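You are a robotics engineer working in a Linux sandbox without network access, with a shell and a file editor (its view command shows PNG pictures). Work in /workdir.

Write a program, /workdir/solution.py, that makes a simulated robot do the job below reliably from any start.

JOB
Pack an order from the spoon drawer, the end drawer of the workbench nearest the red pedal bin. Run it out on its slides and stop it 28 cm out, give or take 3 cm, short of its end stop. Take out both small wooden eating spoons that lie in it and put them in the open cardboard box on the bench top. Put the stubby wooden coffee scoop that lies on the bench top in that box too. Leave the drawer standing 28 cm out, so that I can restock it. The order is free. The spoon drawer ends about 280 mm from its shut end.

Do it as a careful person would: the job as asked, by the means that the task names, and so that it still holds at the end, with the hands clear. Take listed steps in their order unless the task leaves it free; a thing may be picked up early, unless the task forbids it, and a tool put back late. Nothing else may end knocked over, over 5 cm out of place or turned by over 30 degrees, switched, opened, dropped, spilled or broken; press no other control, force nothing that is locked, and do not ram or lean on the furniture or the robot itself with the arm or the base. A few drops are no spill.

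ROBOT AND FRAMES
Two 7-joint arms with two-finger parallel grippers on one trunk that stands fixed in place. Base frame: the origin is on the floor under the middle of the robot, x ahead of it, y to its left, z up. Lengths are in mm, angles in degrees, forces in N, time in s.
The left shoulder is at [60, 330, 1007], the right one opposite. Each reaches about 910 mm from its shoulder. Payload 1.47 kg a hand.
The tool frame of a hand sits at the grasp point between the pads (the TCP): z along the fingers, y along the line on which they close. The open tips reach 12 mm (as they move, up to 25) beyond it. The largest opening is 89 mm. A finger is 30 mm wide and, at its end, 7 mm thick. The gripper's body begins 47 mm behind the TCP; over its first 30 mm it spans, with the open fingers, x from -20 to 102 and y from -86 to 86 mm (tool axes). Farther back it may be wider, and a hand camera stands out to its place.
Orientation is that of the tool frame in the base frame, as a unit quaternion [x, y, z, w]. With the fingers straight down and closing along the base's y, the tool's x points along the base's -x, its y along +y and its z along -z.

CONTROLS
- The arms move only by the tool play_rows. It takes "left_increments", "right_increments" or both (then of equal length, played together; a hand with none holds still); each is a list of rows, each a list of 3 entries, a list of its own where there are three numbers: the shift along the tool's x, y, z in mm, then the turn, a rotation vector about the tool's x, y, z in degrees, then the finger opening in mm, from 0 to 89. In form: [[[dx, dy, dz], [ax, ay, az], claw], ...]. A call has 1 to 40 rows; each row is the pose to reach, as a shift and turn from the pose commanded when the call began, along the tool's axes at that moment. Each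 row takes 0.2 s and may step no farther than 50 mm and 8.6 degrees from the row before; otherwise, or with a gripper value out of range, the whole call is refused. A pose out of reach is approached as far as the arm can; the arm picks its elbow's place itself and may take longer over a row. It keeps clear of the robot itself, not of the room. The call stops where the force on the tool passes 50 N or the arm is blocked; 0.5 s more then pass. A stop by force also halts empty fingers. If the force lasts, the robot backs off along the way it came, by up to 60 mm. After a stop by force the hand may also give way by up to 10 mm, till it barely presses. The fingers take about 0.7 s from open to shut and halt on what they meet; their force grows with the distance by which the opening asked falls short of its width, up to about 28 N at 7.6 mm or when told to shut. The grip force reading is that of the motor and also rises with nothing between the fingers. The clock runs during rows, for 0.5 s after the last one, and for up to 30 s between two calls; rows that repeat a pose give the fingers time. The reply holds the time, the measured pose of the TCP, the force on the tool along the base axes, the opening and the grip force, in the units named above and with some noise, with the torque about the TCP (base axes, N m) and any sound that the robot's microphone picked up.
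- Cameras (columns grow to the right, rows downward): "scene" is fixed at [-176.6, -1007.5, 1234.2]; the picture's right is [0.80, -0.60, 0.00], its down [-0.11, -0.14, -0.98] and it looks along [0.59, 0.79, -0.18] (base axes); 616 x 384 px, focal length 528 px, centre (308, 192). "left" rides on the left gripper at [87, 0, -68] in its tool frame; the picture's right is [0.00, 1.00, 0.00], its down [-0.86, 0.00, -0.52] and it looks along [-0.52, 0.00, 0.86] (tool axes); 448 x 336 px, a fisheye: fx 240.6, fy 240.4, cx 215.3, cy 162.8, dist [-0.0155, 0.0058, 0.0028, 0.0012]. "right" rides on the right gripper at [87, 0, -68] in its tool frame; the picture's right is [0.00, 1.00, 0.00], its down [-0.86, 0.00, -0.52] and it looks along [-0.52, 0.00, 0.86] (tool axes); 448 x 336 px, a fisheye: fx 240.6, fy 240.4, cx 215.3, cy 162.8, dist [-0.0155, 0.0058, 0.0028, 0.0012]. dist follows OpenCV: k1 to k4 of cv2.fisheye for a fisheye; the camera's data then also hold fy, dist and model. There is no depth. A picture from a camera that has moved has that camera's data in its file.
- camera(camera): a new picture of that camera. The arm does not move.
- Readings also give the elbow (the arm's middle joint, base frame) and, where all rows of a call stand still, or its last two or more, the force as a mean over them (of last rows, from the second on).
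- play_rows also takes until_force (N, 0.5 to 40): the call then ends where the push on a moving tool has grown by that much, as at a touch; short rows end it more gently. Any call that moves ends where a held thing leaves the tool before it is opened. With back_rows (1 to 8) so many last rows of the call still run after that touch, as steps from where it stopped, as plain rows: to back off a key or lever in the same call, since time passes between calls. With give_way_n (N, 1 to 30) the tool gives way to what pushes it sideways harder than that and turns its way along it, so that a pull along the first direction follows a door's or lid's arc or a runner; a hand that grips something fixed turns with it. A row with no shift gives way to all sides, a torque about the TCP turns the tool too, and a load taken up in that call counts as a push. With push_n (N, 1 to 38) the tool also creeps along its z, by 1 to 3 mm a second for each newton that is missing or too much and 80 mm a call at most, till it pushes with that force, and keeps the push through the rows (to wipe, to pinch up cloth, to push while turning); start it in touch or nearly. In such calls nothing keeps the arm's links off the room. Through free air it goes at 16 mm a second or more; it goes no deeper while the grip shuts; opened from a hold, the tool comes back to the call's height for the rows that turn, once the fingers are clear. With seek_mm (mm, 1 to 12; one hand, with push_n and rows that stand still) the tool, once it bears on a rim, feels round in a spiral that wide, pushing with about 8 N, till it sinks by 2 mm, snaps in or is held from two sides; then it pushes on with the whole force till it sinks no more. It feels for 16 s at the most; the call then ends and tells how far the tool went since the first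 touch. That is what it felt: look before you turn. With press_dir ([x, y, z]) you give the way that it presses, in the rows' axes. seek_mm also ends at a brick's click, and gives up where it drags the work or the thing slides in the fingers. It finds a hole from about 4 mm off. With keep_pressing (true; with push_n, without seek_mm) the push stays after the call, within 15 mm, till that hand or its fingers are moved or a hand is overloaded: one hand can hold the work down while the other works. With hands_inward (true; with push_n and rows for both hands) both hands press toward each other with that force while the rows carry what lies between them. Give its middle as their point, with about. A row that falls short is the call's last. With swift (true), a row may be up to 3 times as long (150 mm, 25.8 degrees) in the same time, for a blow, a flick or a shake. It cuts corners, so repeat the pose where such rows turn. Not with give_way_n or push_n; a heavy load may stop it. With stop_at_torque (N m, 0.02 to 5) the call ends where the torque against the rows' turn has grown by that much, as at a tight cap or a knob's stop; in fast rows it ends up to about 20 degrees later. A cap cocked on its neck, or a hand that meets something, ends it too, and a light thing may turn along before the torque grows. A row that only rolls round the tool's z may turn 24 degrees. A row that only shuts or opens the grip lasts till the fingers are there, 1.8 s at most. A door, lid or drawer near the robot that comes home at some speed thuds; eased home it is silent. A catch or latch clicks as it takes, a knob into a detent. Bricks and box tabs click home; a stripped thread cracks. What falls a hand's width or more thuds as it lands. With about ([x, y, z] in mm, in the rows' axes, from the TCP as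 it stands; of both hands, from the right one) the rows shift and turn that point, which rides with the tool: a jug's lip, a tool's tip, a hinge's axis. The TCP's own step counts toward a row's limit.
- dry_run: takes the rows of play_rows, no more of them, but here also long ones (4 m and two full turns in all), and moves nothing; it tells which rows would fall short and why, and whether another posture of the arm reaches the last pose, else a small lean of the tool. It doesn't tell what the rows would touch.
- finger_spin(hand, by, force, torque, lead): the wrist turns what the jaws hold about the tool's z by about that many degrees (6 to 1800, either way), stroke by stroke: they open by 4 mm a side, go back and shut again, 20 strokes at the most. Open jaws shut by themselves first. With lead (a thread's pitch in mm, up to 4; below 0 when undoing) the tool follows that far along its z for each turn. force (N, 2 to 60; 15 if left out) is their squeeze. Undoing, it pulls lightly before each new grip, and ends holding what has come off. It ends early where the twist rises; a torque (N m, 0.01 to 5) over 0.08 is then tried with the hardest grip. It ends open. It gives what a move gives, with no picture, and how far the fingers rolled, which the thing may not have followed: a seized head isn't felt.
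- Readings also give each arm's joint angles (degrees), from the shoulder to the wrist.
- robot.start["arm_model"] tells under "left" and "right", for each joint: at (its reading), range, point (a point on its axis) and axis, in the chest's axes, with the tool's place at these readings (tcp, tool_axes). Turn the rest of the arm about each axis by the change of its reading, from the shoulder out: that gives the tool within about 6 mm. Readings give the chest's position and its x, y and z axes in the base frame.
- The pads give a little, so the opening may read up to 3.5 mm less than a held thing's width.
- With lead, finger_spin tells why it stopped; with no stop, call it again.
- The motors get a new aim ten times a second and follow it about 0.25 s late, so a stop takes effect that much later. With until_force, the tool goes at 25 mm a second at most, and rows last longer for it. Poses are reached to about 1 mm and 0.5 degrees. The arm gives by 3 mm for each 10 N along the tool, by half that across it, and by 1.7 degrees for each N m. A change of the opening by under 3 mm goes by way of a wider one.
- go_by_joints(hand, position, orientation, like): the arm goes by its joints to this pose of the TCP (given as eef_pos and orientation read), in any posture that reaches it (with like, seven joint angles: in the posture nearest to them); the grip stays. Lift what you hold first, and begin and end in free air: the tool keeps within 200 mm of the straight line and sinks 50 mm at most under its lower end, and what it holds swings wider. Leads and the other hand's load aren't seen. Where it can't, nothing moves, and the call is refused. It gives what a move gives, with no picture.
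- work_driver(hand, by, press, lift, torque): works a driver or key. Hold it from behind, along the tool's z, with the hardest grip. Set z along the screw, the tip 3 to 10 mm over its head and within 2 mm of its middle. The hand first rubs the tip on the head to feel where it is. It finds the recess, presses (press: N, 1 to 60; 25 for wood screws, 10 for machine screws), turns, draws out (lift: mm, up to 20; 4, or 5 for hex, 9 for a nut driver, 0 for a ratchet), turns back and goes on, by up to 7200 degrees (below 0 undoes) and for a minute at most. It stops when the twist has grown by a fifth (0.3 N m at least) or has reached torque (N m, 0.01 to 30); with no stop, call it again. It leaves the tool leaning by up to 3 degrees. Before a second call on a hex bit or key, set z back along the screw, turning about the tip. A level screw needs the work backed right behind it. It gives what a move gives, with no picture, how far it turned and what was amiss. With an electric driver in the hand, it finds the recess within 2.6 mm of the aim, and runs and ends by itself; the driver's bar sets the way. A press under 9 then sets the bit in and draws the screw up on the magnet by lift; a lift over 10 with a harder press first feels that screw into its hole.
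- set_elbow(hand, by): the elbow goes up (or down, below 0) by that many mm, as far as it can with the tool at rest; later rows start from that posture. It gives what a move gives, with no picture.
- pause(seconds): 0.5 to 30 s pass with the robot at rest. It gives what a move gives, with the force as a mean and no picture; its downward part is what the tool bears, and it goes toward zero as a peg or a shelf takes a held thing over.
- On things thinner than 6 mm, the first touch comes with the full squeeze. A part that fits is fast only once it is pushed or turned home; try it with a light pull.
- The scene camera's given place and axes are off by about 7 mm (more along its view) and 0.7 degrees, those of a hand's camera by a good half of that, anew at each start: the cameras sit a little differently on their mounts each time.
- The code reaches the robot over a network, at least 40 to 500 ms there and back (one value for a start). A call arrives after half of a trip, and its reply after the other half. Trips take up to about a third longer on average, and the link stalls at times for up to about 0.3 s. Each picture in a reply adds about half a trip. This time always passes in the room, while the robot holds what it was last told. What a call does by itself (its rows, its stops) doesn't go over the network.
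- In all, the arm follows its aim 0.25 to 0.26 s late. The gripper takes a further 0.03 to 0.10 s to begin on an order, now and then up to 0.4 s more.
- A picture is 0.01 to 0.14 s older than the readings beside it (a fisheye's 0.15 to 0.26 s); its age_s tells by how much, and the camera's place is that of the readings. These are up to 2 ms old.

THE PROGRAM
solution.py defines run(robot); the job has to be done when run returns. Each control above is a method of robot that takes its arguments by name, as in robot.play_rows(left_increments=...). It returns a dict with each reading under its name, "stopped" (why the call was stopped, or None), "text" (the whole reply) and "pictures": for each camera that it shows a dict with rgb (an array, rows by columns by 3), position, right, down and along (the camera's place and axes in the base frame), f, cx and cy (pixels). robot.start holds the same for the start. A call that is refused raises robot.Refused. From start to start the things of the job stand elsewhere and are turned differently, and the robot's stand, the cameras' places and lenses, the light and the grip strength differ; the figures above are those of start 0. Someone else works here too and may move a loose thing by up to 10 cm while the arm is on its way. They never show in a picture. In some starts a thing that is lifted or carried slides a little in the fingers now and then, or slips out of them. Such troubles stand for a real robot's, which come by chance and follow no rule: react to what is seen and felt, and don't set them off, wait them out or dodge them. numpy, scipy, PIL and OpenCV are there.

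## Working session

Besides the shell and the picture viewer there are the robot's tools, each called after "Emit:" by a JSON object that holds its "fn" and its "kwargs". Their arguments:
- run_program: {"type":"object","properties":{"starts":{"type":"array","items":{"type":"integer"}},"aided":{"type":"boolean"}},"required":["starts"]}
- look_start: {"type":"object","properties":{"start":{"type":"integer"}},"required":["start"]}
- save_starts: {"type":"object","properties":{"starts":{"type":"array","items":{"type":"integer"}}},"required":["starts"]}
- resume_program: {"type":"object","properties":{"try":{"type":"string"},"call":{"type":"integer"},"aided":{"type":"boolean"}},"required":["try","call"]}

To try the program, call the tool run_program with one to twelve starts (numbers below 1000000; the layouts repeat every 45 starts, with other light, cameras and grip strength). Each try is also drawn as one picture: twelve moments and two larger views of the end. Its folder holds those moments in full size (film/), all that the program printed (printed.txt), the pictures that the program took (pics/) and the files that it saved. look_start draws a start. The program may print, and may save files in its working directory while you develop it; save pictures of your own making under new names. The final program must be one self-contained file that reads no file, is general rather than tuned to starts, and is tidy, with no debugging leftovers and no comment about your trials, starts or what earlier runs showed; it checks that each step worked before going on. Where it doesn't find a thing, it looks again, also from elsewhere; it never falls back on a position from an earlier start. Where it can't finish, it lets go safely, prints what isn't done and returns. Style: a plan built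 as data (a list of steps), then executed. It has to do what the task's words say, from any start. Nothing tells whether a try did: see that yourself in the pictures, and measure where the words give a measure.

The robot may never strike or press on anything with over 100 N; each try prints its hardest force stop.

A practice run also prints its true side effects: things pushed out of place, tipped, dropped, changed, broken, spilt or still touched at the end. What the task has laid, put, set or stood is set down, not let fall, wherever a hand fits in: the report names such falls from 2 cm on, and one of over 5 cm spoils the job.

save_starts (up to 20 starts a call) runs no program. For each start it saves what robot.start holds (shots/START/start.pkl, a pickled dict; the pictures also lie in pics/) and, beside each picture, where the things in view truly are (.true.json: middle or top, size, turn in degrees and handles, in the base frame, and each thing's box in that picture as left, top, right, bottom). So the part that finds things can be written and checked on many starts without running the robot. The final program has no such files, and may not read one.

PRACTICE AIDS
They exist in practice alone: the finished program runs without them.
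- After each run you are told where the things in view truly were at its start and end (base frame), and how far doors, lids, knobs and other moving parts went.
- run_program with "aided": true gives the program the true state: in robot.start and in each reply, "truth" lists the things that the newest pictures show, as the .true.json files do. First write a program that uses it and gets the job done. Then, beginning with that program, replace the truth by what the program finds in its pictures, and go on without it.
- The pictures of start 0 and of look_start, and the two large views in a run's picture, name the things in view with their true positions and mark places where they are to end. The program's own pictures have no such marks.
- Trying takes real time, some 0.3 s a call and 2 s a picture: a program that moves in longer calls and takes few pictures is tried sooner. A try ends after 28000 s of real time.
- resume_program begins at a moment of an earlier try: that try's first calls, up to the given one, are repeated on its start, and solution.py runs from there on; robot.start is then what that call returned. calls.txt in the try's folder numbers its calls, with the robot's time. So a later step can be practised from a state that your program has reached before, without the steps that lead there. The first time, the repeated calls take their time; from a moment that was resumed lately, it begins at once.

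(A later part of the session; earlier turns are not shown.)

```bash
cd /workdir; cat dev/p/d_hand.py; cat dev/p/b_vision.py
```

```text
# --------------------------------------------------------------------------- moving


class Mishap(Exception):
    """One attempt went wrong; a fresh look and another attempt may mend it."""


class Impasse(Mishap):
    """Another attempt would end the same way."""


class Hand:
    def __init__(self, robot, side):
        self.robot, self.side = robot, side
        self.reading = robot.start
        self.linkage = Linkage(robot.start["arm_model"][side], frame_of(robot.start["chest position"], robot.start["chest axes"]))
        self.opening = OPEN
        self.load = np.zeros((0, 3))
        self.mount_error = None
        self.way_back = []
        self.outward = 1 if side == "left" else -1
        self.rest = shift(300, 480 * self.outward, 1250) @ attitude(0, 0, 0)

    @property
    def pose(self):
        axes = Rotation.from_quat(self.reading[self.side + "_orientation"]).as_matrix().T
        return frame_of(self.reading[self.side + "_eef_pos"], axes)

    @property
    def width(self):
        return self.reading[self.side + "_grip_width"]

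    @property
    def joints(self):
        return np.array(self.reading[self.side + "_joint angles"])

    def look(self):
        picture = self.robot.camera(camera=self.side)["pictures"][self.side]
        mount_error = np.zeros(6) if self.mount_error is None else self.mount_error
        return View(picture, self.pose, self.width, mount_error, self.load)

    def swing(self, pose, like):
        """Go to the pose by the joints, in the posture nearest to `like`; tell whether that could be done."""
        orientation = Rotation.from_matrix(pose[:3, :3]).as_quat()
        try:
            self.reading = self.robot.go_by_joints(hand=self.side, position=pose[:3, 3].tolist(),
                                                   orientation=orientation.tolist(), like=np.float64(like).tolist())
        except self.robot.Refused as refusal:  # DEBUG
            print("   swing refused", refusal)  # DEBUG
            return False  # DEBUG
        except self.robot.Refused:
            return False
        return distance(self.pose, pose) < 10

    def unwind(self):
        """Go to the resting pose, the wrist in the middle of its range."""
        if not self.swing(self.rest, [-32, 0, 0, 90, 0, 60, -32]):
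            self.play(self.rest, 40)

    def path(self, start, goal, shares):
        """Poses from start to goal, turning the way round that spares the wrist's stop."""
        paths = [blend(start, goal, np.linspace(0, 1, 25), long_way) for long_way in (False, True)]
        rolls = [np.abs(np.unwrap(Arm(self.side).posture(poses).roll, period=360)).max() for poses in paths]
        return blend(start, goal, shares, rolls[0] > max(rolls[1], 185))

    def extent(self, start, goal):
        """Length and turn of the way from start to goal."""
        turns = Rotation.from_matrix(self.path(start, goal, np.linspace(0, 1, 9))[:, :3, :3])
        return distance(start, goal), 8 * np.degrees((turns[:-1].inv() * turns[1:]).magnitude().max())

    def rows(self, poses):
        rows, before = [], np.zeros(3)
        for step in np.linalg.inv(self.pose) @ poses:
            turn = Rotation.from_matrix(step[:3, :3]).as_rotvec(degrees=True)
            before = min(turn, turn - 360 * unit(turn), key=lambda option: np.linalg.norm(option - before))
            rows.append([step[:3, 3].tolist(), before.tolist(), float(self.opening)])
        return {self.side + "_increments": rows}

    def trace(self, stops, step, turn):
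        """Poses along the way through the stops, at most so many mm and degrees apart."""
        counts = [int(max(np.divide(self.extent(a, b), (step, turn)))) + 1 for a, b in zip(stops, stops[1:])]
        return np.vstack([self.path(a, b, np.arange(1, n + 1) / n) for a, b, n in zip(stops, stops[1:], counts)])

    def can_follow(self, stops, bodies):
        stops = [self.pose, *stops]
        if not self.linkage.passes(self.joints, self.trace(stops, 25, 8), bodies):
            return False
        try:
            verdict = self.robot.dry_run(**self.rows(self.trace(stops, np.inf, 45)[:40]))["text"]
            if "fall short" in verdict: print("   dry", self.side, verdict[:230].replace("\n", " "))  # DEBUG
            return "fall short" not in verdict
        except self.robot.Refused:
            return False

    def leg(self, start, goal, step, eased=True):
        """The rows from start to goal, of at most `step` mm each."""
        length, turn = self.extent(start, goal)
        count = int((1.5 if eased else 1) * max(length / step, turn / 7.5)) + 1
        shares = np.arange(1, count + 1) / count
        return self.path(start, goal, shares ** 2 * (3 - 2 * shares) if eased else shares)

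    def run_through(self, poses, **options):
        """Play these rows and stand still; tell why the hand stopped early, if it did."""
        self.reading = self.robot.play_rows(**self.rows(np.vstack([poses, poses[[-1, -1]]])), **options)
        return self.reading["stopped"]

    def play(self, goal, step, **options):
        poses = self.leg(self.pose, goal, step, eased="until_force" not in options)
        if len(poses) > 38 or self.extent(self.pose, goal)[1] > 165:
            halfway = self.path(self.pose, goal, np.array([0.5]))[0]
            return self.play(halfway, step, **options) or self.play(goal, step, **options)
        return self.run_through(poses, **options)

    def move(self, goal, step=40, **options):
        stopped = self.play(goal, step, **options)
        if not stopped and distance(self.pose, goal) > 4:
            stopped = self.play(goal, min(step, 10), **options)
        if stopped or distance(self.pose, goal) > 6:
            raise Mishap(f"the {self.side} hand did not arrive ({stopped or 'out of reach'})")

    def creep(self, goal):
        """Move among things: slowly, and no farther than to a light touch."""
        self.move(goal, 20, until_force=6)

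    def lower(self, goal):
        """Come down to a pose near things: briskly at first, then creeping."""
        if self.pose[2, 3] > goal[2, 3] + 60:
            self.move(shift(z=35) @ goal, 25)
        self.creep(goal)

    def withdraw(self, careful=False):
        """Follow the way back into free air; if careful, a snag on the way is a mishap."""
        while self.way_back:
            stop = self.way_back[0]
            if careful and len(self.way_back) > 1:
                self.creep(stop)
            elif careful:
                self.move(stop, 25)
            elif len(self.way_back) > 1:
                self.play(stop, 20, until_force=15)
            else:
                self.play(stop, 20)
            self.way_back = self.way_back[1:]

    def feel(self, depth, force=2.5, step=2):
        """Sink by at most this depth; tell whether something stopped the hand."""
        return bool(self.play(shift(z=-depth) @ self.pose, step, until_force=force))

    def grip(self, opening):
        self.opening = opening
        self.reading = self.robot.play_rows(**self.rows(np.stack([self.pose] * 4)))

    def release(self, opening):
        self.grip(opening)
        self.load = np.zeros((0, 3))

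    def holds(self):
        return len(self.load) > 0 and self.width > 4


def viewpoint(target, range_mm, lean_x, lean_y, yaw):
    """The tool's pose from which the target shows above the fingertips."""
    sight = np.array([-np.sin(np.radians(20)), 0, np.cos(np.radians(20))])
    return shift(*target) @ attitude(lean_x, lean_y, yaw) @ shift(*(-range_mm * sight - CAMERA))


def glance(pose, target, side):
    """The pose tilted on the spot till the target shows beside what the fingers hold."""
    sight = unit(np.array([-0.28, 0.45 * side, 1]))
    for _ in range(4):
        ray = unit(apply(np.linalg.inv(pose), target[None])[0] - CAMERA)
        pose = pose @ spin(np.cross(sight, ray), np.degrees(1))
    return pose
# --------------------------------------------------------------------------- seeing


class View:
    """A fisheye picture from a hand, with the camera's mounting error taken out."""

    def __init__(self, picture, tool, opening, mount_error, load=()):
        self.rgb = picture["rgb"]
        self.given = (np.asarray(picture["position"], float),
                      np.column_stack([picture[key] for key in ("right", "down", "along")]))
        self.focal = np.array([picture["f"], picture["fy"]])
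        self.centre = np.array([picture["cx"], picture["cy"]])
        self.lens = np.r_[np.asarray(picture["dist"])[::-1], 1.0]
        self.correct(mount_error)
        self.free = np.zeros(self.rgb.shape[:2], np.uint8)
        cv2.circle(self.free, np.int32(self.centre).tolist(), 250, 1, -1)
        blade, links = finger_parts(opening)
        for part in (blade, links[:-1]):
            for mirror in (1, -1):
                corners = np.vstack([part, part * [-1, 1, 1]]) * [1, mirror, 1]
                hull = cv2.convexHull(np.int32(self.project(apply(tool, corners))))
                cv2.fillConvexPoly(self.free, hull, 0)
        if len(load):
            cv2.fillPoly(self.free, [np.int32(self.project(apply(tool, load[:-2])))], 0)
        self.free[-26:] = 0
        self.free = cv2.erode(self.free, np.ones((13, 13)))

    def correct(self, mount_error):
        position, axes = self.given
        self.position = position + axes @ mount_error[:3]
        self.axes = axes @ spin(mount_error[3:], 1.0)[:3, :3]

    def project(self, points):
        local = (points - self.position) @ self.axes
        radius = np.hypot(local[..., 0], local[..., 1]) + 1e-9
        angle = np.minimum(np.arctan2(radius, local[..., 2]), 1.4)
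        scale = angle * np.polyval(self.lens, angle ** 2) / radius
        return self.centre + self.focal * local[..., :2] * scale[..., None]

    def on_plane(self, pixels, height):
        flat = (pixels - self.centre) / self.focal
        angle = bent = np.linalg.norm(flat, axis=-1, keepdims=True)
        for _ in range(4):
            angle = bent / np.polyval(self.lens, angle ** 2)
        rays = np.concatenate([unit(flat) * np.sin(angle), np.cos(angle)], -1) @ self.axes.T
        return self.position + rays * (height - self.position[2]) / rays[..., 2:]

    def sample(self, image, points):
        pixels = self.project(points).astype(np.float32)
        return cv2.remap(image, pixels[..., 0], pixels[..., 1], cv2.INTER_LINEAR)

    def share_seen(self, points):
        return self.sample(self.free, points[None]).mean()

    def tone(self, mix):
        """A mix of the colours' logarithms: its steps do not depend on the light."""
        return cv2.GaussianBlur(np.log(self.rgb.astype(np.float32) + 8) @ np.float32(mix), (0, 0), 0.6)


def raster(area, height, cell):
    x, y = np.meshgrid(np.arange(*area[:2], cell), np.arange(*area[2:], cell), indexing="ij")
    return np.dstack([x, y, np.full(x.shape, float(height))])


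@dataclass
class Pattern:
    """An outline to look for. Its normals point to where the tone is higher."""
    outline: object
    mix: tuple
    spans: tuple = (1.5,)
    cell: float = 2.0
    yaws: range = range(0, 360, 4)
    least_score: float = 0.66


def edges(*lines):
    """A fixed outline of straight lines (start, end, normal)."""
    points = [wire(line[:2], 4.0) for line in lines]
    normals = [np.tile(line[2], (len(row), 1)) for line, row in zip(lines, points)]
    return lambda eye: (np.vstack(points), np.vstack(normals))


def box_outline(eye):
    """Seen from the eye, each side of the box ends at its rim, its flap or its foot."""
    lines = []
    for axis, sideways in ((0, Y * (BOX_PROFILE[0, 1] - 6)), (1, X * (BOX_PROFILE[0, 0] - 6))):
        for normal in (np.eye(3)[axis], -np.eye(3)[axis]):
            corner = BOX_PROFILE[np.argmax((BOX_PROFILE[:, axis] - eye @ normal) / (eye[2] - BOX_PROFILE[:, 2]))]
            middle = normal * corner[axis] + Z * corner[2]
            lines.append((middle - sideways, middle + sideways, normal))
    return edges(*lines)(eye)


BENCH_PATTERN = Pattern(edges(([0, -350, 0], [0, BENCH_CORNER, 0], X), ([0, BENCH_CORNER, 0], [400, BENCH_CORNER, 0], -Y)),
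                        mix=(0, 3, 0), spans=(6, 2.5), cell=3.0, yaws=range(-12, 13, 2), least_score=0.35)
HANDLE_PATTERN = Pattern(edges(([-5, -58, 0], [-5, 58, 0], X), ([5, -58, 0], [5, 58, 0], -X),
                               *[([12, y + side * 5, 0], [30, y + side * 5, 0], -side * Y)
                                 for y in (-67.5, 70.5) for side in (-1, 1)]),
                         mix=(-8, 0, 8), yaws=range(1), least_score=0.4)
PANEL_PATTERN = Pattern(edges(([33, -185, -69], [33, 185, -69], X), ([51, -185, -69], [51, 185, -69], -X),
                              ([35, 190, -69], [49, 190, -69], -Y), ([35, -190, -69], [49, -190, -69], Y)),
                        mix=(8, 0, -3), spans=(2.0,), yaws=range(1), least_score=0.6)
BOX_PATTERN = Pattern(box_outline, mix=(0, 0, 3), spans=(8, 3), cell=3.0, yaws=range(0, 180, 3), least_score=0.55)
ON_DARK, ON_PALE = (22, 0, -10), (32, 0, -26)


def locate(view, pattern, frame, area, count=3, least_seen=1.0):
    """Where the pattern lies within an area of the frame: (score, pose), best first.

    Outline that is hidden counts as missing, but for the share beyond `least_seen`.
    """
    image, cell = view.tone(pattern.mix), pattern.cell
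    points, normals = pattern.outline(Z * (BOX_RIM + 1))
    reach = int(np.linalg.norm(points[:, :2], axis=1).max() / cell) + 2
    grid = raster(np.add(area, np.array([-1, 1, -1, 1]) * (reach + 1) * cell), points[:, 2].mean(), cell)
    flat = cv2.GaussianBlur(view.sample(image, apply(frame, grid)), (0, 0), 0.7)
    slope = np.dstack(np.gradient(flat)) * 4.5 / cell
    free = cv2.erode(view.sample(view.free, apply(frame, grid)), np.ones((3, 3)))
    slope = np.float32(unit(slope) * (np.tanh(np.linalg.norm(slope, axis=2)) * free)[..., None])
    votes = []
    for turn in spin(Z, pattern.yaws):
        kernel = np.zeros((2 * reach + 1, 2 * reach + 1, 2), np.float32)
        rows, columns, _ = np.rint(apply(turn, points) / cell).astype(int).T + reach
        np.add.at(kernel, (rows, columns), apply(turn, normals)[:, :2])
        votes.append(cv2.matchTemplate(slope, kernel, cv2.TM_CCORR))
    best, best_yaw = np.max(votes, 0), np.argmax(votes, 0)

    def placed(guess):
        return frame @ shift(guess[0], guess[1]) @ spin(Z, guess[2])

    def misfit(guess, outline, span):
        sides = apply(placed(guess), np.stack([outline[0] + span * outline[1], outline[0] - span * outline[1]]))
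        tones, seen = view.sample(image, sides), view.sample(view.free, sides).min(0)
        return -(np.tanh(tones[0] - tones[1]) * seen).sum() / max(seen.sum(), least_seen * len(seen))

    found = []
    for _ in range(count):
        row, column = np.unravel_index(best.argmax(), best.shape)
        guess = np.r_[grid[row + reach, column + reach, :2], pattern.yaws[best_yaw[row, column]]]
        best[max(row - 10, 0):row + 11, max(column - 10, 0):column + 11] = -np.inf
        for span in pattern.spans:
            outline = pattern.outline(apply(np.linalg.inv(placed(guess)), view.position[None])[0])
            simplex = guess + np.vstack([np.zeros(3), np.diag([span, span, 1.5])])
            fit = minimize(misfit, guess, (outline, span), "Nelder-Mead",
                           options={"initial_simplex": simplex, "xatol": 0.1, "fatol": 1e-3})
            guess = fit.x
        if -fit.fun >= pattern.least_score:
            found.append((-fit.fun, placed(guess)))
    return sorted(found, key=lambda match: -match[0])


def shows_red_bin(view, bench):
    """Whether the red bin shows beyond the end of a bench at this pose."""
    beyond = view.sample(view.rgb, apply(bench, raster((-200, 300, BENCH_CORNER, 560), 0, 3)))
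    red, green, blue = np.moveaxis(beyond, -1, 0)
    return ((red > 1.8 * green) & (red > 1.6 * blue) & (red > 40)).sum() > 200


def matched_pixels(views, grid, reach, half=12):
    """Pixels at which pairs of views show the same patch of the grid's plane."""
    grains, usable, margin = [], [], half + reach
    for view in views:
        flat = view.sample(view.tone(Z), grid)
        grains.append(np.tanh(12 * (cv2.GaussianBlur(flat, (0, 0), 1) - cv2.GaussianBlur(flat, (0, 0), 5))))
        usable.append(cv2.erode(view.sample(view.free, grid), np.ones((2 * half + 1,) * 2)))
    for a in range(len(views)):
        for b in range(a):
            pairs = []
            for r, c in np.mgrid[margin:grid.shape[0] - margin:12, margin:grid.shape[1] - margin:12].reshape(2, -1).T:
                if not (usable[a][r, c] and usable[b][r, c]):
                    continue
                score = cv2.matchTemplate(grains[b][r - margin:r + margin + 1, c - margin:c + margin + 1],
                                          grains[a][r - half:r + half + 1, c - half:c + half + 1], cv2.TM_CCOEFF_NORMED)
                i, j = np.unravel_index(score.argmax(), score.shape)
                if score[i, j] > 0.7 and 0 < min(i, j) and max(i, j) < 2 * reach:
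                    before, at, after = np.c_[score[i - 1:i + 2, j], score[i, j - 1:j + 2]]
                    offset = [i - reach, j - reach] + (before - after) / np.minimum(2 * (before - 2 * at + after), -1e-6)
                    pairs.append((grid[r, c], grid[r, c] + offset @ [grid[1, 0] - grid[0, 0], grid[0, 1] - grid[0, 0]]))
            if pairs:
                pairs = np.array(pairs)
                yield views[a], views[b], views[a].project(pairs[:, 0]), views[b].project(pairs[:, 1])


def calibrate(views, grid):
    """The camera's mounting error that makes the views agree on the grain of the bench top."""
    def residuals(error, matches, scale):
        for view in views:
            view.correct(error)
        misses = [(b.project(a.on_plane(in_a, BENCH_TOP)) - in_b) / scale for a, b, in_a, in_b in matches]
        misses = np.vstack(misses + [np.zeros((1, 2))])
        robust = misses / np.sqrt(1 + (misses ** 2).sum(1, keepdims=True)) / 2
        return np.r_[robust.ravel(), error[:3] / 2.5, error[3:] / 0.25]

    mount_error = np.zeros(6)
    for reach, scale in ((12, 2.0), (4, 0.5)):
        matches = list(matched_pixels(views, grid, reach))
        mount_error = least_squares(residuals, mount_error, args=(matches, scale)).x
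        residuals(mount_error, matches, scale)
    return mount_error
```

```bash
cd /workdir; sed -n 1,290p dev/p/e_job.py
```

```text
# -------------------------------------------------------------------------- the job

SURVEYS = [([740, 60, BENCH_TOP], 500, 38, -5, 0), ([720, 260, BENCH_TOP], 450, 32, 0, 0),
           ([700, -120, BENCH_TOP], 480, 40, -25, -25)]
DRAWER_VIEWS = [((-120, 0), 340, 32), ((-10, 60), 300, 46), ((-10, -60), 300, 46), ((-130, 0), 300, 15)]
BENCH_AREA, BOX_AREA = (15, 330, -560, BENCH_CORNER - 20), (60, 400, -520, 220)
ORDER = {SPOON: 2, SCOOP: 1}
POSTURES = [[0, 0, 30, 110, 0, 60], [-75, -30, 95, 105, 0, 45],
            [-90, -45, 90, 85, -135, -40], [-50, -20, 60, 105, -110, -30], [20, 0, 0, 100, 135, -40]]


def utensil_pattern(kind, mix):
    return Pattern(kind.outline, mix, least_score=0.78 if mix is ON_PALE else 0.68)


def distinct(matches, apart=30):
    """The poses of the matches, without those that repeat a better one."""
    poses = []
    for _, pose in sorted(matches, key=lambda match: -match[0]):
        if all(offset(pose, other) > apart for other in poses):
            poses.append(pose)
    return poses


def offset(a, b):
    """How far apart two poses of a thing are, its turn counted at 60 mm from the middle."""
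    return distance(a, b) + 60 * np.linalg.norm(a[:3, 0] - b[:3, 0])


class Job:
    def __init__(self, robot):
        self.site = Site()
        self.hands = {side: Hand(robot, side) for side in SHOULDERS}
        self.left = self.hands["left"]
        self.worker = None
        self.carried = None
        self.unseen = None
        self.stuck = False
        self.box_shift = np.eye(4)
        self.last_in_drawer = {SPOON: True, SCOOP: False}

    # Getting about

    def call_up(self, hand):
        """One hand works at a time; the other waits at rest."""
        if self.worker not in (None, hand):
            self.rest(self.worker)
        self.worker = hand

    def rest(self, hand):
        hand.withdraw()
        if hand.pose[2, 3] < CARRY_HEIGHT + 40:
            hand.play(shift(-30, 0, CARRY_HEIGHT + 60 - hand.pose[2, 3]) @ hand.pose, 40)
        hand.unwind()

    def route(self, hand, goal):
        """The lowest clear way to the goal."""
        start, cloud = hand.pose, np.vstack([hand_cloud(hand.opening), hand.load])
        back = unit((SHOULDERS[hand.side] - goal[:3, 3]) * [1, 1, 0])
        for height in (0, CARRY_HEIGHT, CARRY_HEIGHT + 60):
            rise, fall = height - start[2, 3], height - goal[2, 3]
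            stops = [start, *[shift(z=rise) @ start] * int(rise > 5),
                     *[shift(*back * min(fall, 60) + Z * fall) @ goal] * int(fall > 5), goal]
            poses = np.vstack([hand.path(a, b, np.linspace(0, 1, 20)) for a, b in zip(stops, stops[1:])])
            gaps = clearance(poses, cloud, self.site.furniture())
            if gaps.min() >= min(30, gaps[0] - 2, gaps[-1] - 2):
                break
        return stops[1:]

    def travel(self, hand, goal, tolerance=4):
        self.call_up(hand)
        if not len(hand.load) and not hand.can_follow(self.route(hand, goal), self.site.furniture()):
            self.rest(hand)
        for stop in self.route(hand, goal):
            if hand.play(stop, 40):
                raise Mishap(hand.reading["stopped"])
        if distance(hand.pose, goal) > tolerance:
            hand.move(goal, 10)

    def look_from(self, hand, pose):
        hand.opening = OPEN
        self.travel(hand, pose)
        return hand.look()

    # Looking

    def find_bench(self):
        """Find the corner of the bench by the red bin, and learn how the left camera sits."""
        for hand in self.hands.values():
            hand.unwind()
        for survey in SURVEYS:
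            view = self.look_from(self.left, viewpoint(*survey))
            corners = locate(view, BENCH_PATTERN, shift(z=BENCH_TOP), (480, 770, -220, 170), count=4, least_seen=0.7)
            corners = [pose for _, pose in corners if shows_red_bin(view, pose)]
            if corners:
                break
        else:
            raise Mishap("the end of the bench by the red bin was not found")
        views = self.calibrate(self.left, corners[0] @ shift(130, 130), [view])
        fits = [np.r_[pose[:2, 3], angles(pose @ spin(X, 180))[2]] for view in views
                for _, pose in locate(view, BENCH_PATTERN, corners[0], (-25, 25, -25, 25), count=1, least_seen=0.5)]
        if len(fits) < 2:
            raise Mishap("the views of the bench do not agree")
        x, y, yaw = np.median(fits, 0)
        self.site.bench = shift(x, y, BENCH_TOP) @ spin(Z, yaw)

    def calibrate(self, hand, spot, views):
        for lean, yaw in ((25, -75), (40, 0), (25, 75)):
            views.append(self.look_from(hand, viewpoint(spot[:3, 3], 330, lean, 0, yaw)))
        hand.mount_error = calibrate(views, apply(spot, raster((-120, 200, -230, 170), 0, 1.5)))
        return views

    def calibrate_right(self):
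        hand, box = self.hands["right"], np.linalg.inv(self.site.bench) @ self.site.box
        spot = self.site.bench @ shift(130, box[1, 3] - 280)
        self.calibrate(hand, spot, [self.look_from(hand, viewpoint(spot[:3, 3] + 50 * X, 480, 35, 0, 0))])

    def spot_box(self, view, frame, area, least_seen):
        """Update the place of the box from this view; tell whether it was seen."""
        for _, box in locate(view, BOX_PATTERN, frame, area, least_seen=least_seen):
            known = box if self.site.box is None else self.site.box
            self.site.box = box if box[:3, 0] @ known[:3, 0] > 0 else box @ spin(Z, 180)
            return True
        return False

    def find_box(self):
        if not any(self.spot_box(self.look_from(self.left, viewpoint(*survey)), self.site.bench, BOX_AREA, 0.9)
                   for survey in SURVEYS):
            raise Mishap("the box was not found")

    def drawer_view(self, spot, range_mm, lean):
        target = self.site.bench @ shift(*spot, DRAWER_FLOOR)
        return self.look_from(self.left, viewpoint(target[:3, 3], range_mm, lean, 0, 0))

    def spot_drawer(self, view):
        """Update how far the drawer is out from the top edge of its front; tell whether it was seen."""
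        for _, front in locate(view, PANEL_PATTERN, self.site.bench, (-345, -120, -12, 12), least_seen=0.6):
            self.site.out = -(np.linalg.inv(self.site.bench) @ front)[0, 3]
            return True
        return False

    def search_drawer(self, kind, wanted):
        matches = []
        for place in DRAWER_VIEWS:
            view = self.drawer_view(*place)
            if place is DRAWER_VIEWS[0]:
                self.spot_drawer(view)
            matches += locate(view, utensil_pattern(kind, ON_DARK), self.site.bench @ shift(z=DRAWER_FLOOR),
                              (60 - self.site.out, 160, -170, 170), count=5)
            if len(distinct(match for match in matches if match[0] > 0.84)) >= wanted:
                break
        items = distinct(matches)[:wanted]
        self.site.in_drawer = [entry for entry in self.site.in_drawer if entry[0] is not kind]
        self.site.in_drawer += [(kind, item) for item in items]
        return items

    def search_bench(self, kind, wanted):
        for survey in SURVEYS:
            view = self.look_from(self.left, viewpoint(*survey))
            self.spot_box(view, self.site.bench, BOX_AREA, 0.9)
            items = distinct(locate(view, utensil_pattern(kind, ON_PALE), self.site.bench, BENCH_AREA, count=8))
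            items = [item for item in items if not self.site.hides(view, item)]
            if items:
                return items[:wanted]
        return []

    def search_box(self, kind, wanted, least_score=0.8):
        """The things of this kind that show in the box, by the better of two views."""
        hand, found = self.worker, []
        for lean in (28, 40):
            aside = np.clip((self.site.box[1, 3] - SHOULDERS[hand.side][1]) / 15, -25, 25)
            view = self.look_from(hand, viewpoint(self.site.box[:3, 3] + [15, 0, BOX_RIM], 300, lean, aside, aside))
            if not self.spot_box(view, self.site.box, (-130, 130, -130, 130), 0.85):
                self.find_box()
            matches = locate(view, Pattern(kind.outline, ON_DARK, least_score=least_score), self.site.box @ shift(z=BOX_FLOOR),
                             (-85, 85, -50, 50), count=5)
            matches = [match for match in matches if not self.site.covers_other(kind, match[1])]
            print("   box", kind.name, [round(m[0], 2) for m in matches])  # DEBUG
            found = max(found, distinct(matches, apart=12), key=len)
            if len(found) >= wanted:
                break
        return found[:wanted]

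    def confirm(self, hand, move):
        """Look at the thing from close by; return the shift that corrects the move."""
        mix = ON_PALE if on_bench(move.item) else ON_DARK
        view = hand.look()
        if view.share_seen(apply(move.item, move.kind.points)) < 0.5:
            return np.eye(4)
        matches = locate(view, utensil_pattern(move.kind, mix), move.item, (-20, 20, -20, 20), least_seen=0.5)
        print("   close", [(round(s, 2), round(offset(p, move.item), 1)) for s, p in matches])  # DEBUG
        for _, item in matches:
            if offset(item, move.item) < 16:
                return item @ np.linalg.inv(move.item)
        missed_before, self.unseen = self.unseen, move.item
        if missed_before is None or offset(missed_before, move.item) > 8:
            raise Mishap(f"the {move.kind.name} is not where it was seen")
        return np.eye(4)

    # The drawer

    def find_handle(self):
        handle, hand = self.site.bench @ HANDLE, self.left
        self.travel(hand, handle @ shift(-200, 60, 300) @ attitude(40, 0, -45))
        for aside in (0, 40, -40):
            view = self.look_from(hand, handle @ shift(-70, aside, 110) @ attitude(40, 0, -90))
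            for _, seen in locate(view, HANDLE_PATTERN, handle, (-25, 25, -25, 25), least_seen=0.7):
                self.site.bench = shift(*(seen - handle)[:3, 3]) @ self.site.bench
                return
        raise Mishap("the handle of the spoon drawer was not found")

    def slide_drawer(self, out):
        hand, site = self.left, self.site

        def at_handle(x, z, lean=45, yaw=-90):
            return site.bench @ shift(-site.out) @ HANDLE @ shift(x, 0, z) @ attitude(lean, 0, yaw)

        def exit_way():
            return [at_handle(-35, 35), at_handle(-15, 205, 30, -45) if site.out > 150 else at_handle(-70, 110, 40)]

        hand.opening = 30
        self.travel(hand, exit_way()[1])
        hand.way_back = exit_way()
        hand.move(exit_way()[0], 25)
        hand.creep(at_handle(-7, 7))
        hand.grip(5)
        try:
            if not 7 < hand.width < 15:
                raise Mishap("the fingers missed the drawer's handle")
            start = hand.pose
            stopped = hand.play(shift(*(site.out - out) * site.bench[:3, 0]) @ start, 12)
            site.out -= (hand.pose - start)[:3, 3] @ site.bench[:3, 0]
            print("   slid", round(site.out, 1), stopped, hand.reading["left_ft_force"], np.round(angles(hand.pose)))  # DEBUG
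            hand.way_back = exit_way()
            if stopped:
                raise Mishap(f"the drawer did not run freely ({stopped})")
        finally:
            hand.grip(30)
        hand.withdraw()
        site.in_drawer = []

    def measure_drawer(self):
        return any(self.spot_drawer(self.drawer_view(*DRAWER_VIEWS[index])) for index in (0, 3))

    def set_drawer(self, out):
        if self.site.out > 150:
            self.measure_drawer()
        if abs(self.site.out - out) > 10:
            self.slide_drawer(out)
            if not self.measure_drawer():
                raise Mishap("the front of the drawer is not to be seen")
        print(f"The drawer stands {self.site.out:.0f} mm out.")
        if abs(self.site.out - out) > 10:
            raise Mishap("the drawer does not stand where it should")

    # The box

    def slide_box(self, goal):
        """Slide the box over the bench, holding it by its rim."""
        for grip in self.site.rim_grips(goal)[:8]:
            hand, above = self.hands[grip.arm.side], shift(z=50) @ grip.pose
            if self.get_ready(hand, [above, grip.pose, grip.end]):
                break
        else:
            raise Mishap("the rim of the box is out of reach")
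        before, hand.opening = self.site.box, RIM_OPENING
        self.travel(hand, above)
        hand.way_back = [above]
        hand.creep(grip.pose)
        try:
            hand.grip(0)
            print("   rim", hand.width, hand.reading[hand.side + "_ft_force"], hand.reading[hand.side + "_grip_force"])  # DEBUG
            if hand.width > 1:
                hand.play(grip.end, 6, until_force=12)
                print("   slid", hand.reading["stopped"], distance(hand.pose, grip.end), hand.reading[hand.side + "_ft_force"])  # DEBUG
        finally:
            hand.grip(RIM_OPENING)
        hand.way_back = [shift(z=50) @ hand.pose]
        hand.withdraw()
        self.find_box()
        self.box_shift = self.site.box @ np.linalg.inv(before) @ self.box_shift
        print("   box at", np.round((self.site.box - goal)[:2, 3], 1), round(offset(self.site.box, goal)))  # DEBUG
        if offset(self.site.box, goal) > 20:
            raise Mishap("the box did not follow the hand")

    def fetch_box(self, kind):
        """Draw the box nearer if the hands cannot get low enough into it where it stands."""
        if self.site.handy_place(kind, []) is not self.site.box:
            loose = [(other, item) for other in ORDER if other is SCOOP or not self.last_in_drawer[other]
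                     for item in self.search_bench(other, 1)]
```

```bash
cd /workdir; sed -n 290,560p dev/p/e_job.py
```

```text
                     for item in self.search_bench(other, 1)]
            place = self.site.handy_place(kind, loose)
            if place is not self.site.box:
                self.slide_box(place)

    def return_box(self):
        if offset(np.linalg.inv(self.box_shift) @ self.site.box, self.site.box) > 15:
            self.find_box()
            self.slide_box(np.linalg.inv(self.box_shift) @ self.site.box)

    # Handling the things

    def reach_down(self, hand, move, opening):
        """Bring the fingertips near to their place of work; return the correction made on the way."""
        near, middle, top = move.way
        hand.opening = opening
        self.travel(hand, top)
        hand.way_back = [top]
        hand.lower(middle)
        correction = self.confirm(hand, move)
        hand.way_back = [middle, top]
        hand.creep(correction @ near)
        hand.way_back = [correction @ near, middle, top]
        return correction

    def nudge(self, hand, move):
        """Feel down behind the thing, farther behind if the fingers land on top, and push it along at that height."""
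        correction = self.reach_down(hand, move, 0)
        above, end = shift(z=3) @ correction @ move.pose, correction @ move.end
        behind = shift(*2 * Z + 3 * unit((above - end)[:3, 3] * [1, 1, 0]))
        hand.play(above, 20, until_force=3)
        for tries_left in (2, 1, 0):
            hand.feel(CREST + 8, force=1.5)
            height = lowest(hand.pose, hand_cloud(0)) - move.item[2, 3]
            print("   touch", round(height, 1), move.height, hand.reading[hand.side + "_ft_force"])  # DEBUG
            if height < CREST or not tries_left or hand.play(behind @ hand.pose, 2, until_force=2.5):
                break
        if height < 3:
            hand.move(shift(z=1.5) @ hand.pose)
        start = hand.pose
        hand.way_back.insert(0, above)
        stopped = hand.play(shift(z=start[2, 3] - end[2, 3]) @ end, 5, until_force=5)
        print("   nudged", stopped, round(distance(hand.pose, start)))  # DEBUG
        if not stopped:
            hand.way_back = [correction @ move.exit_way[0], *move.exit_way[1:]]
        hand.withdraw()

    def carry(self, hand, move):
        correction = self.reach_down(hand, move, move.grasp.opening)
        hand.creep(shift(z=3) @ correction @ move.pose)
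        touched = hand.feel(10)
        print("   floor", touched, round(hand.pose[2, 3] - move.pose[2, 3], 1))  # DEBUG
        if hand.pose[2, 3] > move.pose[2, 3] + 1.5:
            raise Mishap(f"a finger landed on the {move.kind.name}")
        if touched and abs(move.pose[2, 1]) < 0.03:
            hand.move(shift(z=1.2) @ hand.pose)
        self.carried = SimpleNamespace(pose=hand.pose, way=list(hand.way_back), opening=move.grasp.opening)
        hand.grip(0)
        print("   width", hand.width, round(move.grasp.width, 1))  # DEBUG
        if not -5 < hand.width - move.grasp.width < 5:
            hand.grip(move.grasp.opening)
            raise Mishap(f"the fingers missed the {move.kind.name}")
        hand.load = apply(move.grasp.held, move.kind.cloud)
        self.site.in_drawer = [entry for entry in self.site.in_drawer if entry[1] is not move.item]
        hand.withdraw(careful=True)
        if move.bay is TRAY_BAY:
            self.travel(hand, move.berth.entry)
            self.lay_down(hand, move, move.berth)
            self.last_in_drawer[move.kind] = True
            self.site.regrasps += 1
        else:
            berth = self.aim_at_box(hand, move)
            self.travel(hand, self.site.porch(berth.entry))
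            if not hand.can_follow([berth.entry, berth.pose], self.site.furniture()):
                raise Mishap("the arm cannot reach into the box from here")
            self.lay_down(hand, move, berth)
            self.check_packed(move.kind, berth.lying)

    def aim_at_box(self, hand, move):
        """Look at the box once more, from over the drawer; return the berth for where it stands now."""
        berth, before = move.berth, self.site.box
        porch = self.site.porch(berth.entry)
        lookouts = [glance(shift(z=CARRY_HEIGHT + 80 - porch[2, 3]) @ porch, before[:3, 3] + 45 * Z, side) for side in (1, -1)]
        for lookout in sorted(lookouts, key=lambda pose: hand.extent(pose, porch)[1]):
            self.travel(hand, lookout, tolerance=40)
            if self.spot_box(hand.look(), before, (-130, 130, -130, 130), 0.75):
                break
        else:
            raise Mishap("the box is not to be seen")
        print("   box moved", round(offset(self.site.box, before), 1), np.round(angles(hand.pose)), np.round(self.site.box[:2, 3], 1))  # DEBUG
        if offset(self.site.box, before) < 25:
            moved = self.site.box @ np.linalg.inv(before)
            return SimpleNamespace(entry=moved @ berth.entry, pose=moved @ berth.pose, lying=moved @ berth.lying, fall=berth.fall)
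        berth = self.site.berth(move.kind, move.item, move.grasp, BOX_BAY)
        if not np.isfinite(berth.cost):
            raise Mishap("the box has been moved out of this grasp's reach")
        return berth

    def lay_down(self, hand, move, berth):
        """Go in and down without lingering, as far as the hand is well clear; feel the rest of the way."""
        piled = len(self.site.packed if move.bay is BOX_BAY else self.site.in_drawer)
        drop = shift(z=-np.arange(0, distance(berth.entry, berth.pose) - 22 - 5 * piled, 3)) @ berth.entry
        clear = np.minimum.accumulate(clearance(drop, hand_cloud(hand.width), self.site.furniture())) > 10
        low = drop[max(clear.sum() - 1, 0)]
        print("   dip", round(distance(berth.entry, low)), round(distance(low, berth.pose)))  # DEBUG
        hand.way_back = [berth.entry]
        if hand.run_through(np.vstack([hand.leg(hand.pose, berth.entry, 45), hand.leg(berth.entry, low, 35)])):
            raise Mishap(hand.reading["stopped"])
        touched = hand.feel(hand.pose[2, 3] - berth.pose[2, 3] + 1, force=move.kind.press, step=5)
        short = hand.pose[2, 3] - berth.pose[2, 3]
        print("   laid", touched, round(short, 1), round(berth.fall), hand.width)  # DEBUG
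        if short > 14 + 9 * piled or berth.fall + short > 44:
            raise Mishap(f"the {move.kind.name} did not come down ({hand.reading['stopped']})")
        hand.release(move.grasp.width + RELEASE)
        hand.withdraw()

    def check_packed(self, kind, lying):
        self.site.packed.append((kind, np.linalg.inv(self.site.box) @ lying))
        found = self.search_box(kind, self.site.count(kind))
        if len(found) == self.site.count(kind):
            self.site.recount(kind, found)
        elif self.search_bench(kind, 1):
            self.site.packed.pop()
            raise Mishap(f"the {kind.name} lies beside the box")
        self.site.regrasps, self.site.failed = 0, []

    def get_ready(self, hand, stops):
        """Bring the arm into a posture from which it can follow the stops; tell whether there is one."""
        bodies, above = self.site.furniture(), shift(-40, 0, 70) @ stops[0]

        def ready():
            return hand.can_follow(self.route(hand, stops[0]) + stops[1:], bodies)

        self.call_up(hand)
        if ready():
            return True
        self.rest(hand)
        if ready():
            return True
        for like in POSTURES:
            joints = hand.linkage.reach(above, like)
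            if hand.linkage.passes(joints, hand.trace([above, *stops], 25, 8), bodies):
                self.rest(hand)
                print("   swing", np.round(joints))  # DEBUG
                if hand.swing(above, joints) and ready():
                    return True
        return False

    def next_move(self, kind, items):
        """The best move that the arm can follow."""
        for move in self.site.moves(kind, items):
            hand = self.hands[move.arm.side]
            if hand.mount_error is None:
                self.calibrate_right()
            if move.action == "carry":
                onward = [*move.way, self.site.porch(move.berth.entry), move.berth.entry, move.berth.pose]
            else:
                onward = [move.end, *move.exit_way]
            if self.get_ready(hand, [*move.way[::-1], move.pose, *onward]):
                return move
            print("   cannot follow", move.arm, move.action, np.round(angles(move.pose)))  # DEBUG
        return None

    def pack(self, kind):
        """Handle things of this kind until the box holds as many as the order names."""
        for _ in range(12):
            if self.site.count(kind) >= ORDER[kind]:
                return
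            self.fetch_box(kind)
            searches = (self.search_drawer, self.search_bench)[::1 if self.last_in_drawer[kind] else -1]
            wanted = ORDER[kind] - self.site.count(kind)
            items = searches[0](kind, wanted) or searches[1](kind, wanted)
            if not items:
                self.site.recount(kind, self.search_box(kind, ORDER[kind], least_score=0.68))
                if self.site.count(kind) < ORDER[kind]:
                    raise Impasse(f"a {kind.name} is nowhere to be seen")
                print(f"A {kind.name} that slipped from the fingers has fallen into the box.")
                return
            self.last_in_drawer[kind] = not on_bench(items[0])
            move = self.next_move(kind, items)
            print("  ", kind.name, [np.round((np.linalg.inv(self.site.bench) @ i)[:3, 3]) for i in items], move and (move.arm.side + "^" * move.arm.flipped, move.action, round(move.cost), np.round(angles(move.pose)), move.action == "carry" and (move.grasp.station, move.bay is BOX_BAY, round(move.berth.fall), np.round(angles(move.berth.pose)))))  # DEBUG
            if self.site.lies_deep(items, move):
                self.slide_drawer(DRAWER_FARTHEST)
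            elif move is None:
                raise Impasse(f"the hands cannot get at the {kind.name}")
            else:
                self.site.failed.append(move.pose)
                getattr(self, move.action)(self.hands[move.arm.side], move)
        raise Impasse(f"the {kind.name} cannot be brought to where a hand can take it")

    def recover(self):
        """After a mishap: back into free air, and put what is still held back where it lay."""
        hand = self.worker
        if hand is None:
            return
        hand.withdraw()
        if hand.holds():
            near, middle, top = self.carried.way
            try:
                self.travel(hand, top)
                hand.way_back = self.carried.way
                hand.lower(middle)
                hand.creep(near)
                hand.play(self.carried.pose, 4, until_force=4)
            except Mishap:
                hand.feel(400, force=4, step=5)
        if len(hand.load):
            hand.release(self.carried.opening)
        self.rest(hand)
        self.stuck = distance(hand.pose, hand.rest) > 50

    def clear_hands(self):
        if self.worker is not None:
            self.rest(self.worker)


@dataclass
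class Step:
    name: str
    action: object
    arguments: tuple = ()
    attempts: int = 3
    vital: bool = False


PLAN = [
    Step("find the end of the bench by the red bin", Job.find_bench, vital=True),
    Step("find the box", Job.find_box, vital=True),
    Step("find the spoon drawer's handle", Job.find_handle, vital=True),
    Step("run the drawer out", Job.set_drawer, (DRAWER_OUT,), vital=True),
    Step("pack both spoons", Job.pack, (SPOON,), attempts=30),
    Step("pack the coffee scoop", Job.pack, (SCOOP,), attempts=20),
    Step("leave the box where it stood", Job.return_box),
    Step("leave the drawer 28 cm out", Job.set_drawer, (DRAWER_OUT,)),
    Step("take the hands away", Job.clear_hands),
]


def carry_out(job, step):
    """Try a step till it has worked; tell whether it has."""
    for attempt in range(step.attempts):
        try:
            step.action(job, *step.arguments)
            return True
        except Mishap as mishap:
            print(f"{step.name}, attempt {attempt + 1}: {mishap}")
            job.recover()
            if isinstance(mishap, Impasse) or job.stuck:
                break
    return False


def run(robot):
    job, left_to_do = Job(robot), list(PLAN)
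    for step in PLAN:
        if carry_out(job, step):
            left_to_do.remove(step)
        elif step.vital or job.stuck:
            break
    print("Not done: " + "; ".join(step.name for step in left_to_do) if left_to_do else "The order is packed.")
```

```bash
cd /workdir; ls runs | tail -20; cat runs/042_start260/printed.txt | cut -c1-220; cat dev/jl.py; cat dev/t_touch.py
```

```text
040_start54
040_start58
040_start73
040_start75
041_start229
041_start231
041_start232
041_start233
041_start236
041_start237
041_start239
041_start240
042_start244
042_start245
042_start246
042_start248
042_start259
042_start260
042_start268
042_start269
 slid 279.7 None [3.1, -3.4, 0.9] [ 45. -0. -90.]
The drawer stands 279 mm out.
 forecast 48 [-147. -69. 178. 76. -23. -19. -112.]
 forecast 62 [ 36. 70. -9. 73. -35. -20. -95.]
 swing [ 13. 11. 32. 102. -22. 16. -112.]
 spoon [([ 68., -142., -182.]), ([ 89., 20., -182.])] ('left^', 'nudge', -15, ([ 40., -35., -171.]), False)
 slid 301.0 None [3.2, 0.4, 0.2] [ 45. -0. -90.]
 spoon [([ 45., -142., -182.]), ([ 66., 20., -182.])] ('left', 'nudge', -27, ([ 40., -35., -172.]), False)
 close [(0.98, 4.1)]
 touch 8.2 9.0 [0.0, -0.5, 0.9]
 touch 4.8 9.0 [-0.2, 0.7, 0.6]
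 nudged stopped in row 10 (left hand): TOUCH 42
 spoon [([ 66., 20., -182.]), ([ 43., -101., -182.])] ('left', 'carry', 17, ([ 30., -0., 179.]), (-45.0, False, 1, ([ -0., -12., 90.])))
 close [(0.93, 3.0)]
 floor True 0.2
 width 15.2 16.9
 dip 297 29
 laid False -0.7 1 15.2
 spoon [([-109., 5., -182.]), ([ 65., 17., -182.])] ('right', 'carry', 3, ([ -0., -15., -91.]), (-57.0, True, 8, ([ 23., 14., -33.])))
 close [(1.0, 1.8)]
 floor True -0.5
 width 16.5 16.9
 box moved 4.0 [ 30. -28. -51.] [828.3 -52.6]
 dip 81 24
 laid False -1.0 8 16.5
 box spoon [1.0, 1.0]
 forecast 17 [-103. -91. 117. 85. 110. 10. 95.]
 forecast 22 [-106. -86. 123. 84. 109. 5. 90.]
 forecast 100 [ -0. 58. 32. 91. -126. 40. 242.]
 forecast 35 [-117. -71. 134. 99. 5. -16. 175.]
 swing [ -85. -46. 79. 82. -140. -51. -52.]
 spoon [([ 65., 20., -182.])] ('left^', 'nudge', 11, ([ 53., 3., 123.]), False)
 close [(0.83, 5.6)]
 touch 5.6 7.0 [0.2, -0.1, -0.5]
 nudged None 68
 forecast 67 [-121. -76. 138. 66. -204. -15. -213.]
 spoon [([ 66., 20., -182.])] ('left^', 'nudge', 9, ([ 52., 7., -112.]), False)
 close [(0.9, 4.4)]
 touch 5.6 7.0 [-0.4, -0.3, -0.1]
 nudged None 69
 spoon [([ 70., 25., -182.])] ('left', 'nudge', 6, ([ 43., 20., -80.]), False)
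 close [(0.97, 2.7)]
 touch 5.4 7.0 [-0.2, -0.5, 0.1]
 nudged None 68
 forecast 95 [-127. -70. 135. 76. -88. -4. 264.]
 forecast 11 [-103. -100. 109. 78. 107. 17. 112.]
 forecast 94 [ -0. 66. 38. 83. -127. 42. 239.]
 forecast 35 [-119. -74. 135. 90. -0. -12. 185.]
 swing [ -76. -49. 75. 85. -139. -52. -46.]
 spoon [([ 57., 18., -182.])] ('left^', 'nudge', -8, ([ 53., -0., 125.]), False)
 close [(0.76, 6.0)]
 touch 6.2 0 [-0.5, 0.1, 0.4]
 nudged stopped in row 6 (left hand): TOUCH 19
pack both spoons, attempt 1: stopped in row 5 (left hand): the force on the tool passed its limit at 50 N (the readings are from after the stop)
 spoon [([ 9., 12., -182.])] ('left', 'nudge', -18, ([ 42., 5., -93.]), False)
 close [(0.98, 2.2)]
 touch -1.1 0 [0.0, 0.3, -1.0]
 nudged None 69
 spoon [([ -45., -16., -182.])] ('left', 'carry', 13, ([ 15., -37., 112.]), (-45.0, False, 1, ([ -0., -48., 90.])))
 close [(0.99, 4.4), (0.91, 21.5)]
 floor True 0.6
 width 15.9 16.9
 dip 279 24
 laid True 8.7 1 15.7
 spoon [([-109., 0., -182.])] ('right', 'carry', 5, ([-0., 30., 90.]), (-45.0, True, 6, ([ 22., 14., -32.])))
 close [(0.99, 1.5)]
 floor True 0.3
 width 15.5 16.9
 box moved 5.7 [ 29. -28. -50.] [832. -51.7]
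 dip 102 30
 laid True 4.3 6 15.5
 box spoon [0.83]
 box spoon [0.87, 0.82]
 scoop [([ 88., 129., 0.])] ('left', 'carry', 12, ([ -3., -18., -132.]), (-46, True, 17, ([ 42., -24., -30.])))
 close []
pack the coffee scoop, attempt 1: the scoop is not where it was seen
 scoop [([ 88., 129., 0.])] ('left', 'carry', 13, ([ 4., -3., 46.]), (-38, False, 0, ([ 0., -0., 90.])))
 close [(0.91, 5.5)]
 floor True -1.5
 width 19.1 19.1
 dip 273 24
 laid False -0.5 0 18.8
 scoop [([-109., -4., -182.])] ('right', 'carry', 4, ([-0., 30., 91.]), (-38, True, 8, ([34., -5., 64.])))
 close [(0.99, 2.0)]
 floor True 0.1
 width 19.3 19.1
 box moved 2.8 [23. 17. 72.] [832.6 -52.5]
 dip 78 35
 laid True 17.5 8 19.3
 box scoop [0.92]
 slid 281.1 None [-3.0, 1.7, 0.9] [ 44. -0. -90.]
The drawer stands 282 mm out.
The order is packed.
import json,sys,numpy as np
exec(open('/workdir/dev/p/a_geometry.py').read())
np.set_printoptions(suppress=True,linewidth=200)
def P(r):
    p=shift(*r[3]); p[:3,:3]=Rotation.from_quat(r[4]).as_matrix(); return p
def load(d): return [json.loads(l) for l in open(d+'/joints.txt')]
if __name__=='__main__':
    d=sys.argv[1]; a,b=map(int,sys.argv[2:4])
    times={int(l.split()[0]):l.split()[1] for l in open(d+'/calls.txt')}
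    for q in load(d):
        if a<=q[0]<=b: print(q[0],times.get(q[0]),q[1][:2],q[2][0],np.round(q[3]),np.round(angles(P(q))),np.round(q[5]),q[7],q[8],q[9],(q[-1] or '')[8:70])
import sys,re; sys.path.insert(0,'/workdir/dev')
from jl import *
import pickle
T=pickle.load(open('/workdir/dev/truth.pkl','rb'))
d=sys.argv[1]; out=float(sys.argv[2]); t=T[int(d.split('start')[1])%45]; bench=shift(t['hd'][0]+5,t['hd'][1],880)
rows=load(d)
for i,q in enumerate(rows):
    p=P(q)
    if q[-1] and 'left the' not in q[-1] and 736<p[2,3]<880 and abs(q[7][2])<50:
        c=hand_cloud(q[9]); res=[]
        for name,frame,blocks in (('bench',bench,BENCH_BLOCKS),('drawer',bench@shift(-out),DRAWER_BLOCKS)):
            pts=apply(np.linalg.inv(frame)@p,c)
            for k,(lo,hi) in enumerate(np.array(blocks,float)):
                g=(np.abs(pts-(lo+hi)/2)-(hi-lo)/2).max(1); j=g.argmin(); res.append((round(g[j],1),name+str(k),np.round(c[j]).tolist(),np.round(pts[j]).tolist()))
        print(q[0],q[2],np.round(p[:3,3]-bench[:3,3]),np.round(angles(p)),'from',np.round(np.array(rows[i-1][3])-bench[:3,3]),q[7],q[8],q[-1][11:17],'tip',round(lowest(p,c)-698,1)); [print('     ',r) for r in sorted(res)[:2]]
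```

```bash
cd /workdir; python3 dev/t_touch.py runs/042_start260 301 | cut -c1-200; grep -n "limit" runs/042_start260/joints.txt | cut -c1-20
```

```text
229 left [  45.   27. -128.] [ 54.   1. 128.] from [  67.   28. -150.] [-1.9, -1.2, -4.8] [-0.04, -0.17, 0.03] row 8  tip 29.8
      (np.float64(-2.6), 'bench1', [-14.0, 49.0, -50.0], [32.0, 44.0, -59.0])
      (np.float64(10.7), 'bench0', [-58.0, 17.0, -100.0], [-7.0, -11.0, -30.0])
231 left [  30.   24. -144.] [ 50.  -0. 121.] from [  45.   27. -128.] [-0.2, -0.9, -0.8] [-0.02, -0.09, 0.01] row 5  tip -1.2
      (np.float64(-0.4), 'bench1', [-7.0, 72.0, -50.0], [34.0, 56.0, -62.0])
      (np.float64(20.8), 'bench0', [-17.0, 45.0, -106.0], [-21.0, 33.0, -40.0])
152:[229, "play_rows
153:[231, "play_rows
154:[232, "play_rows
```

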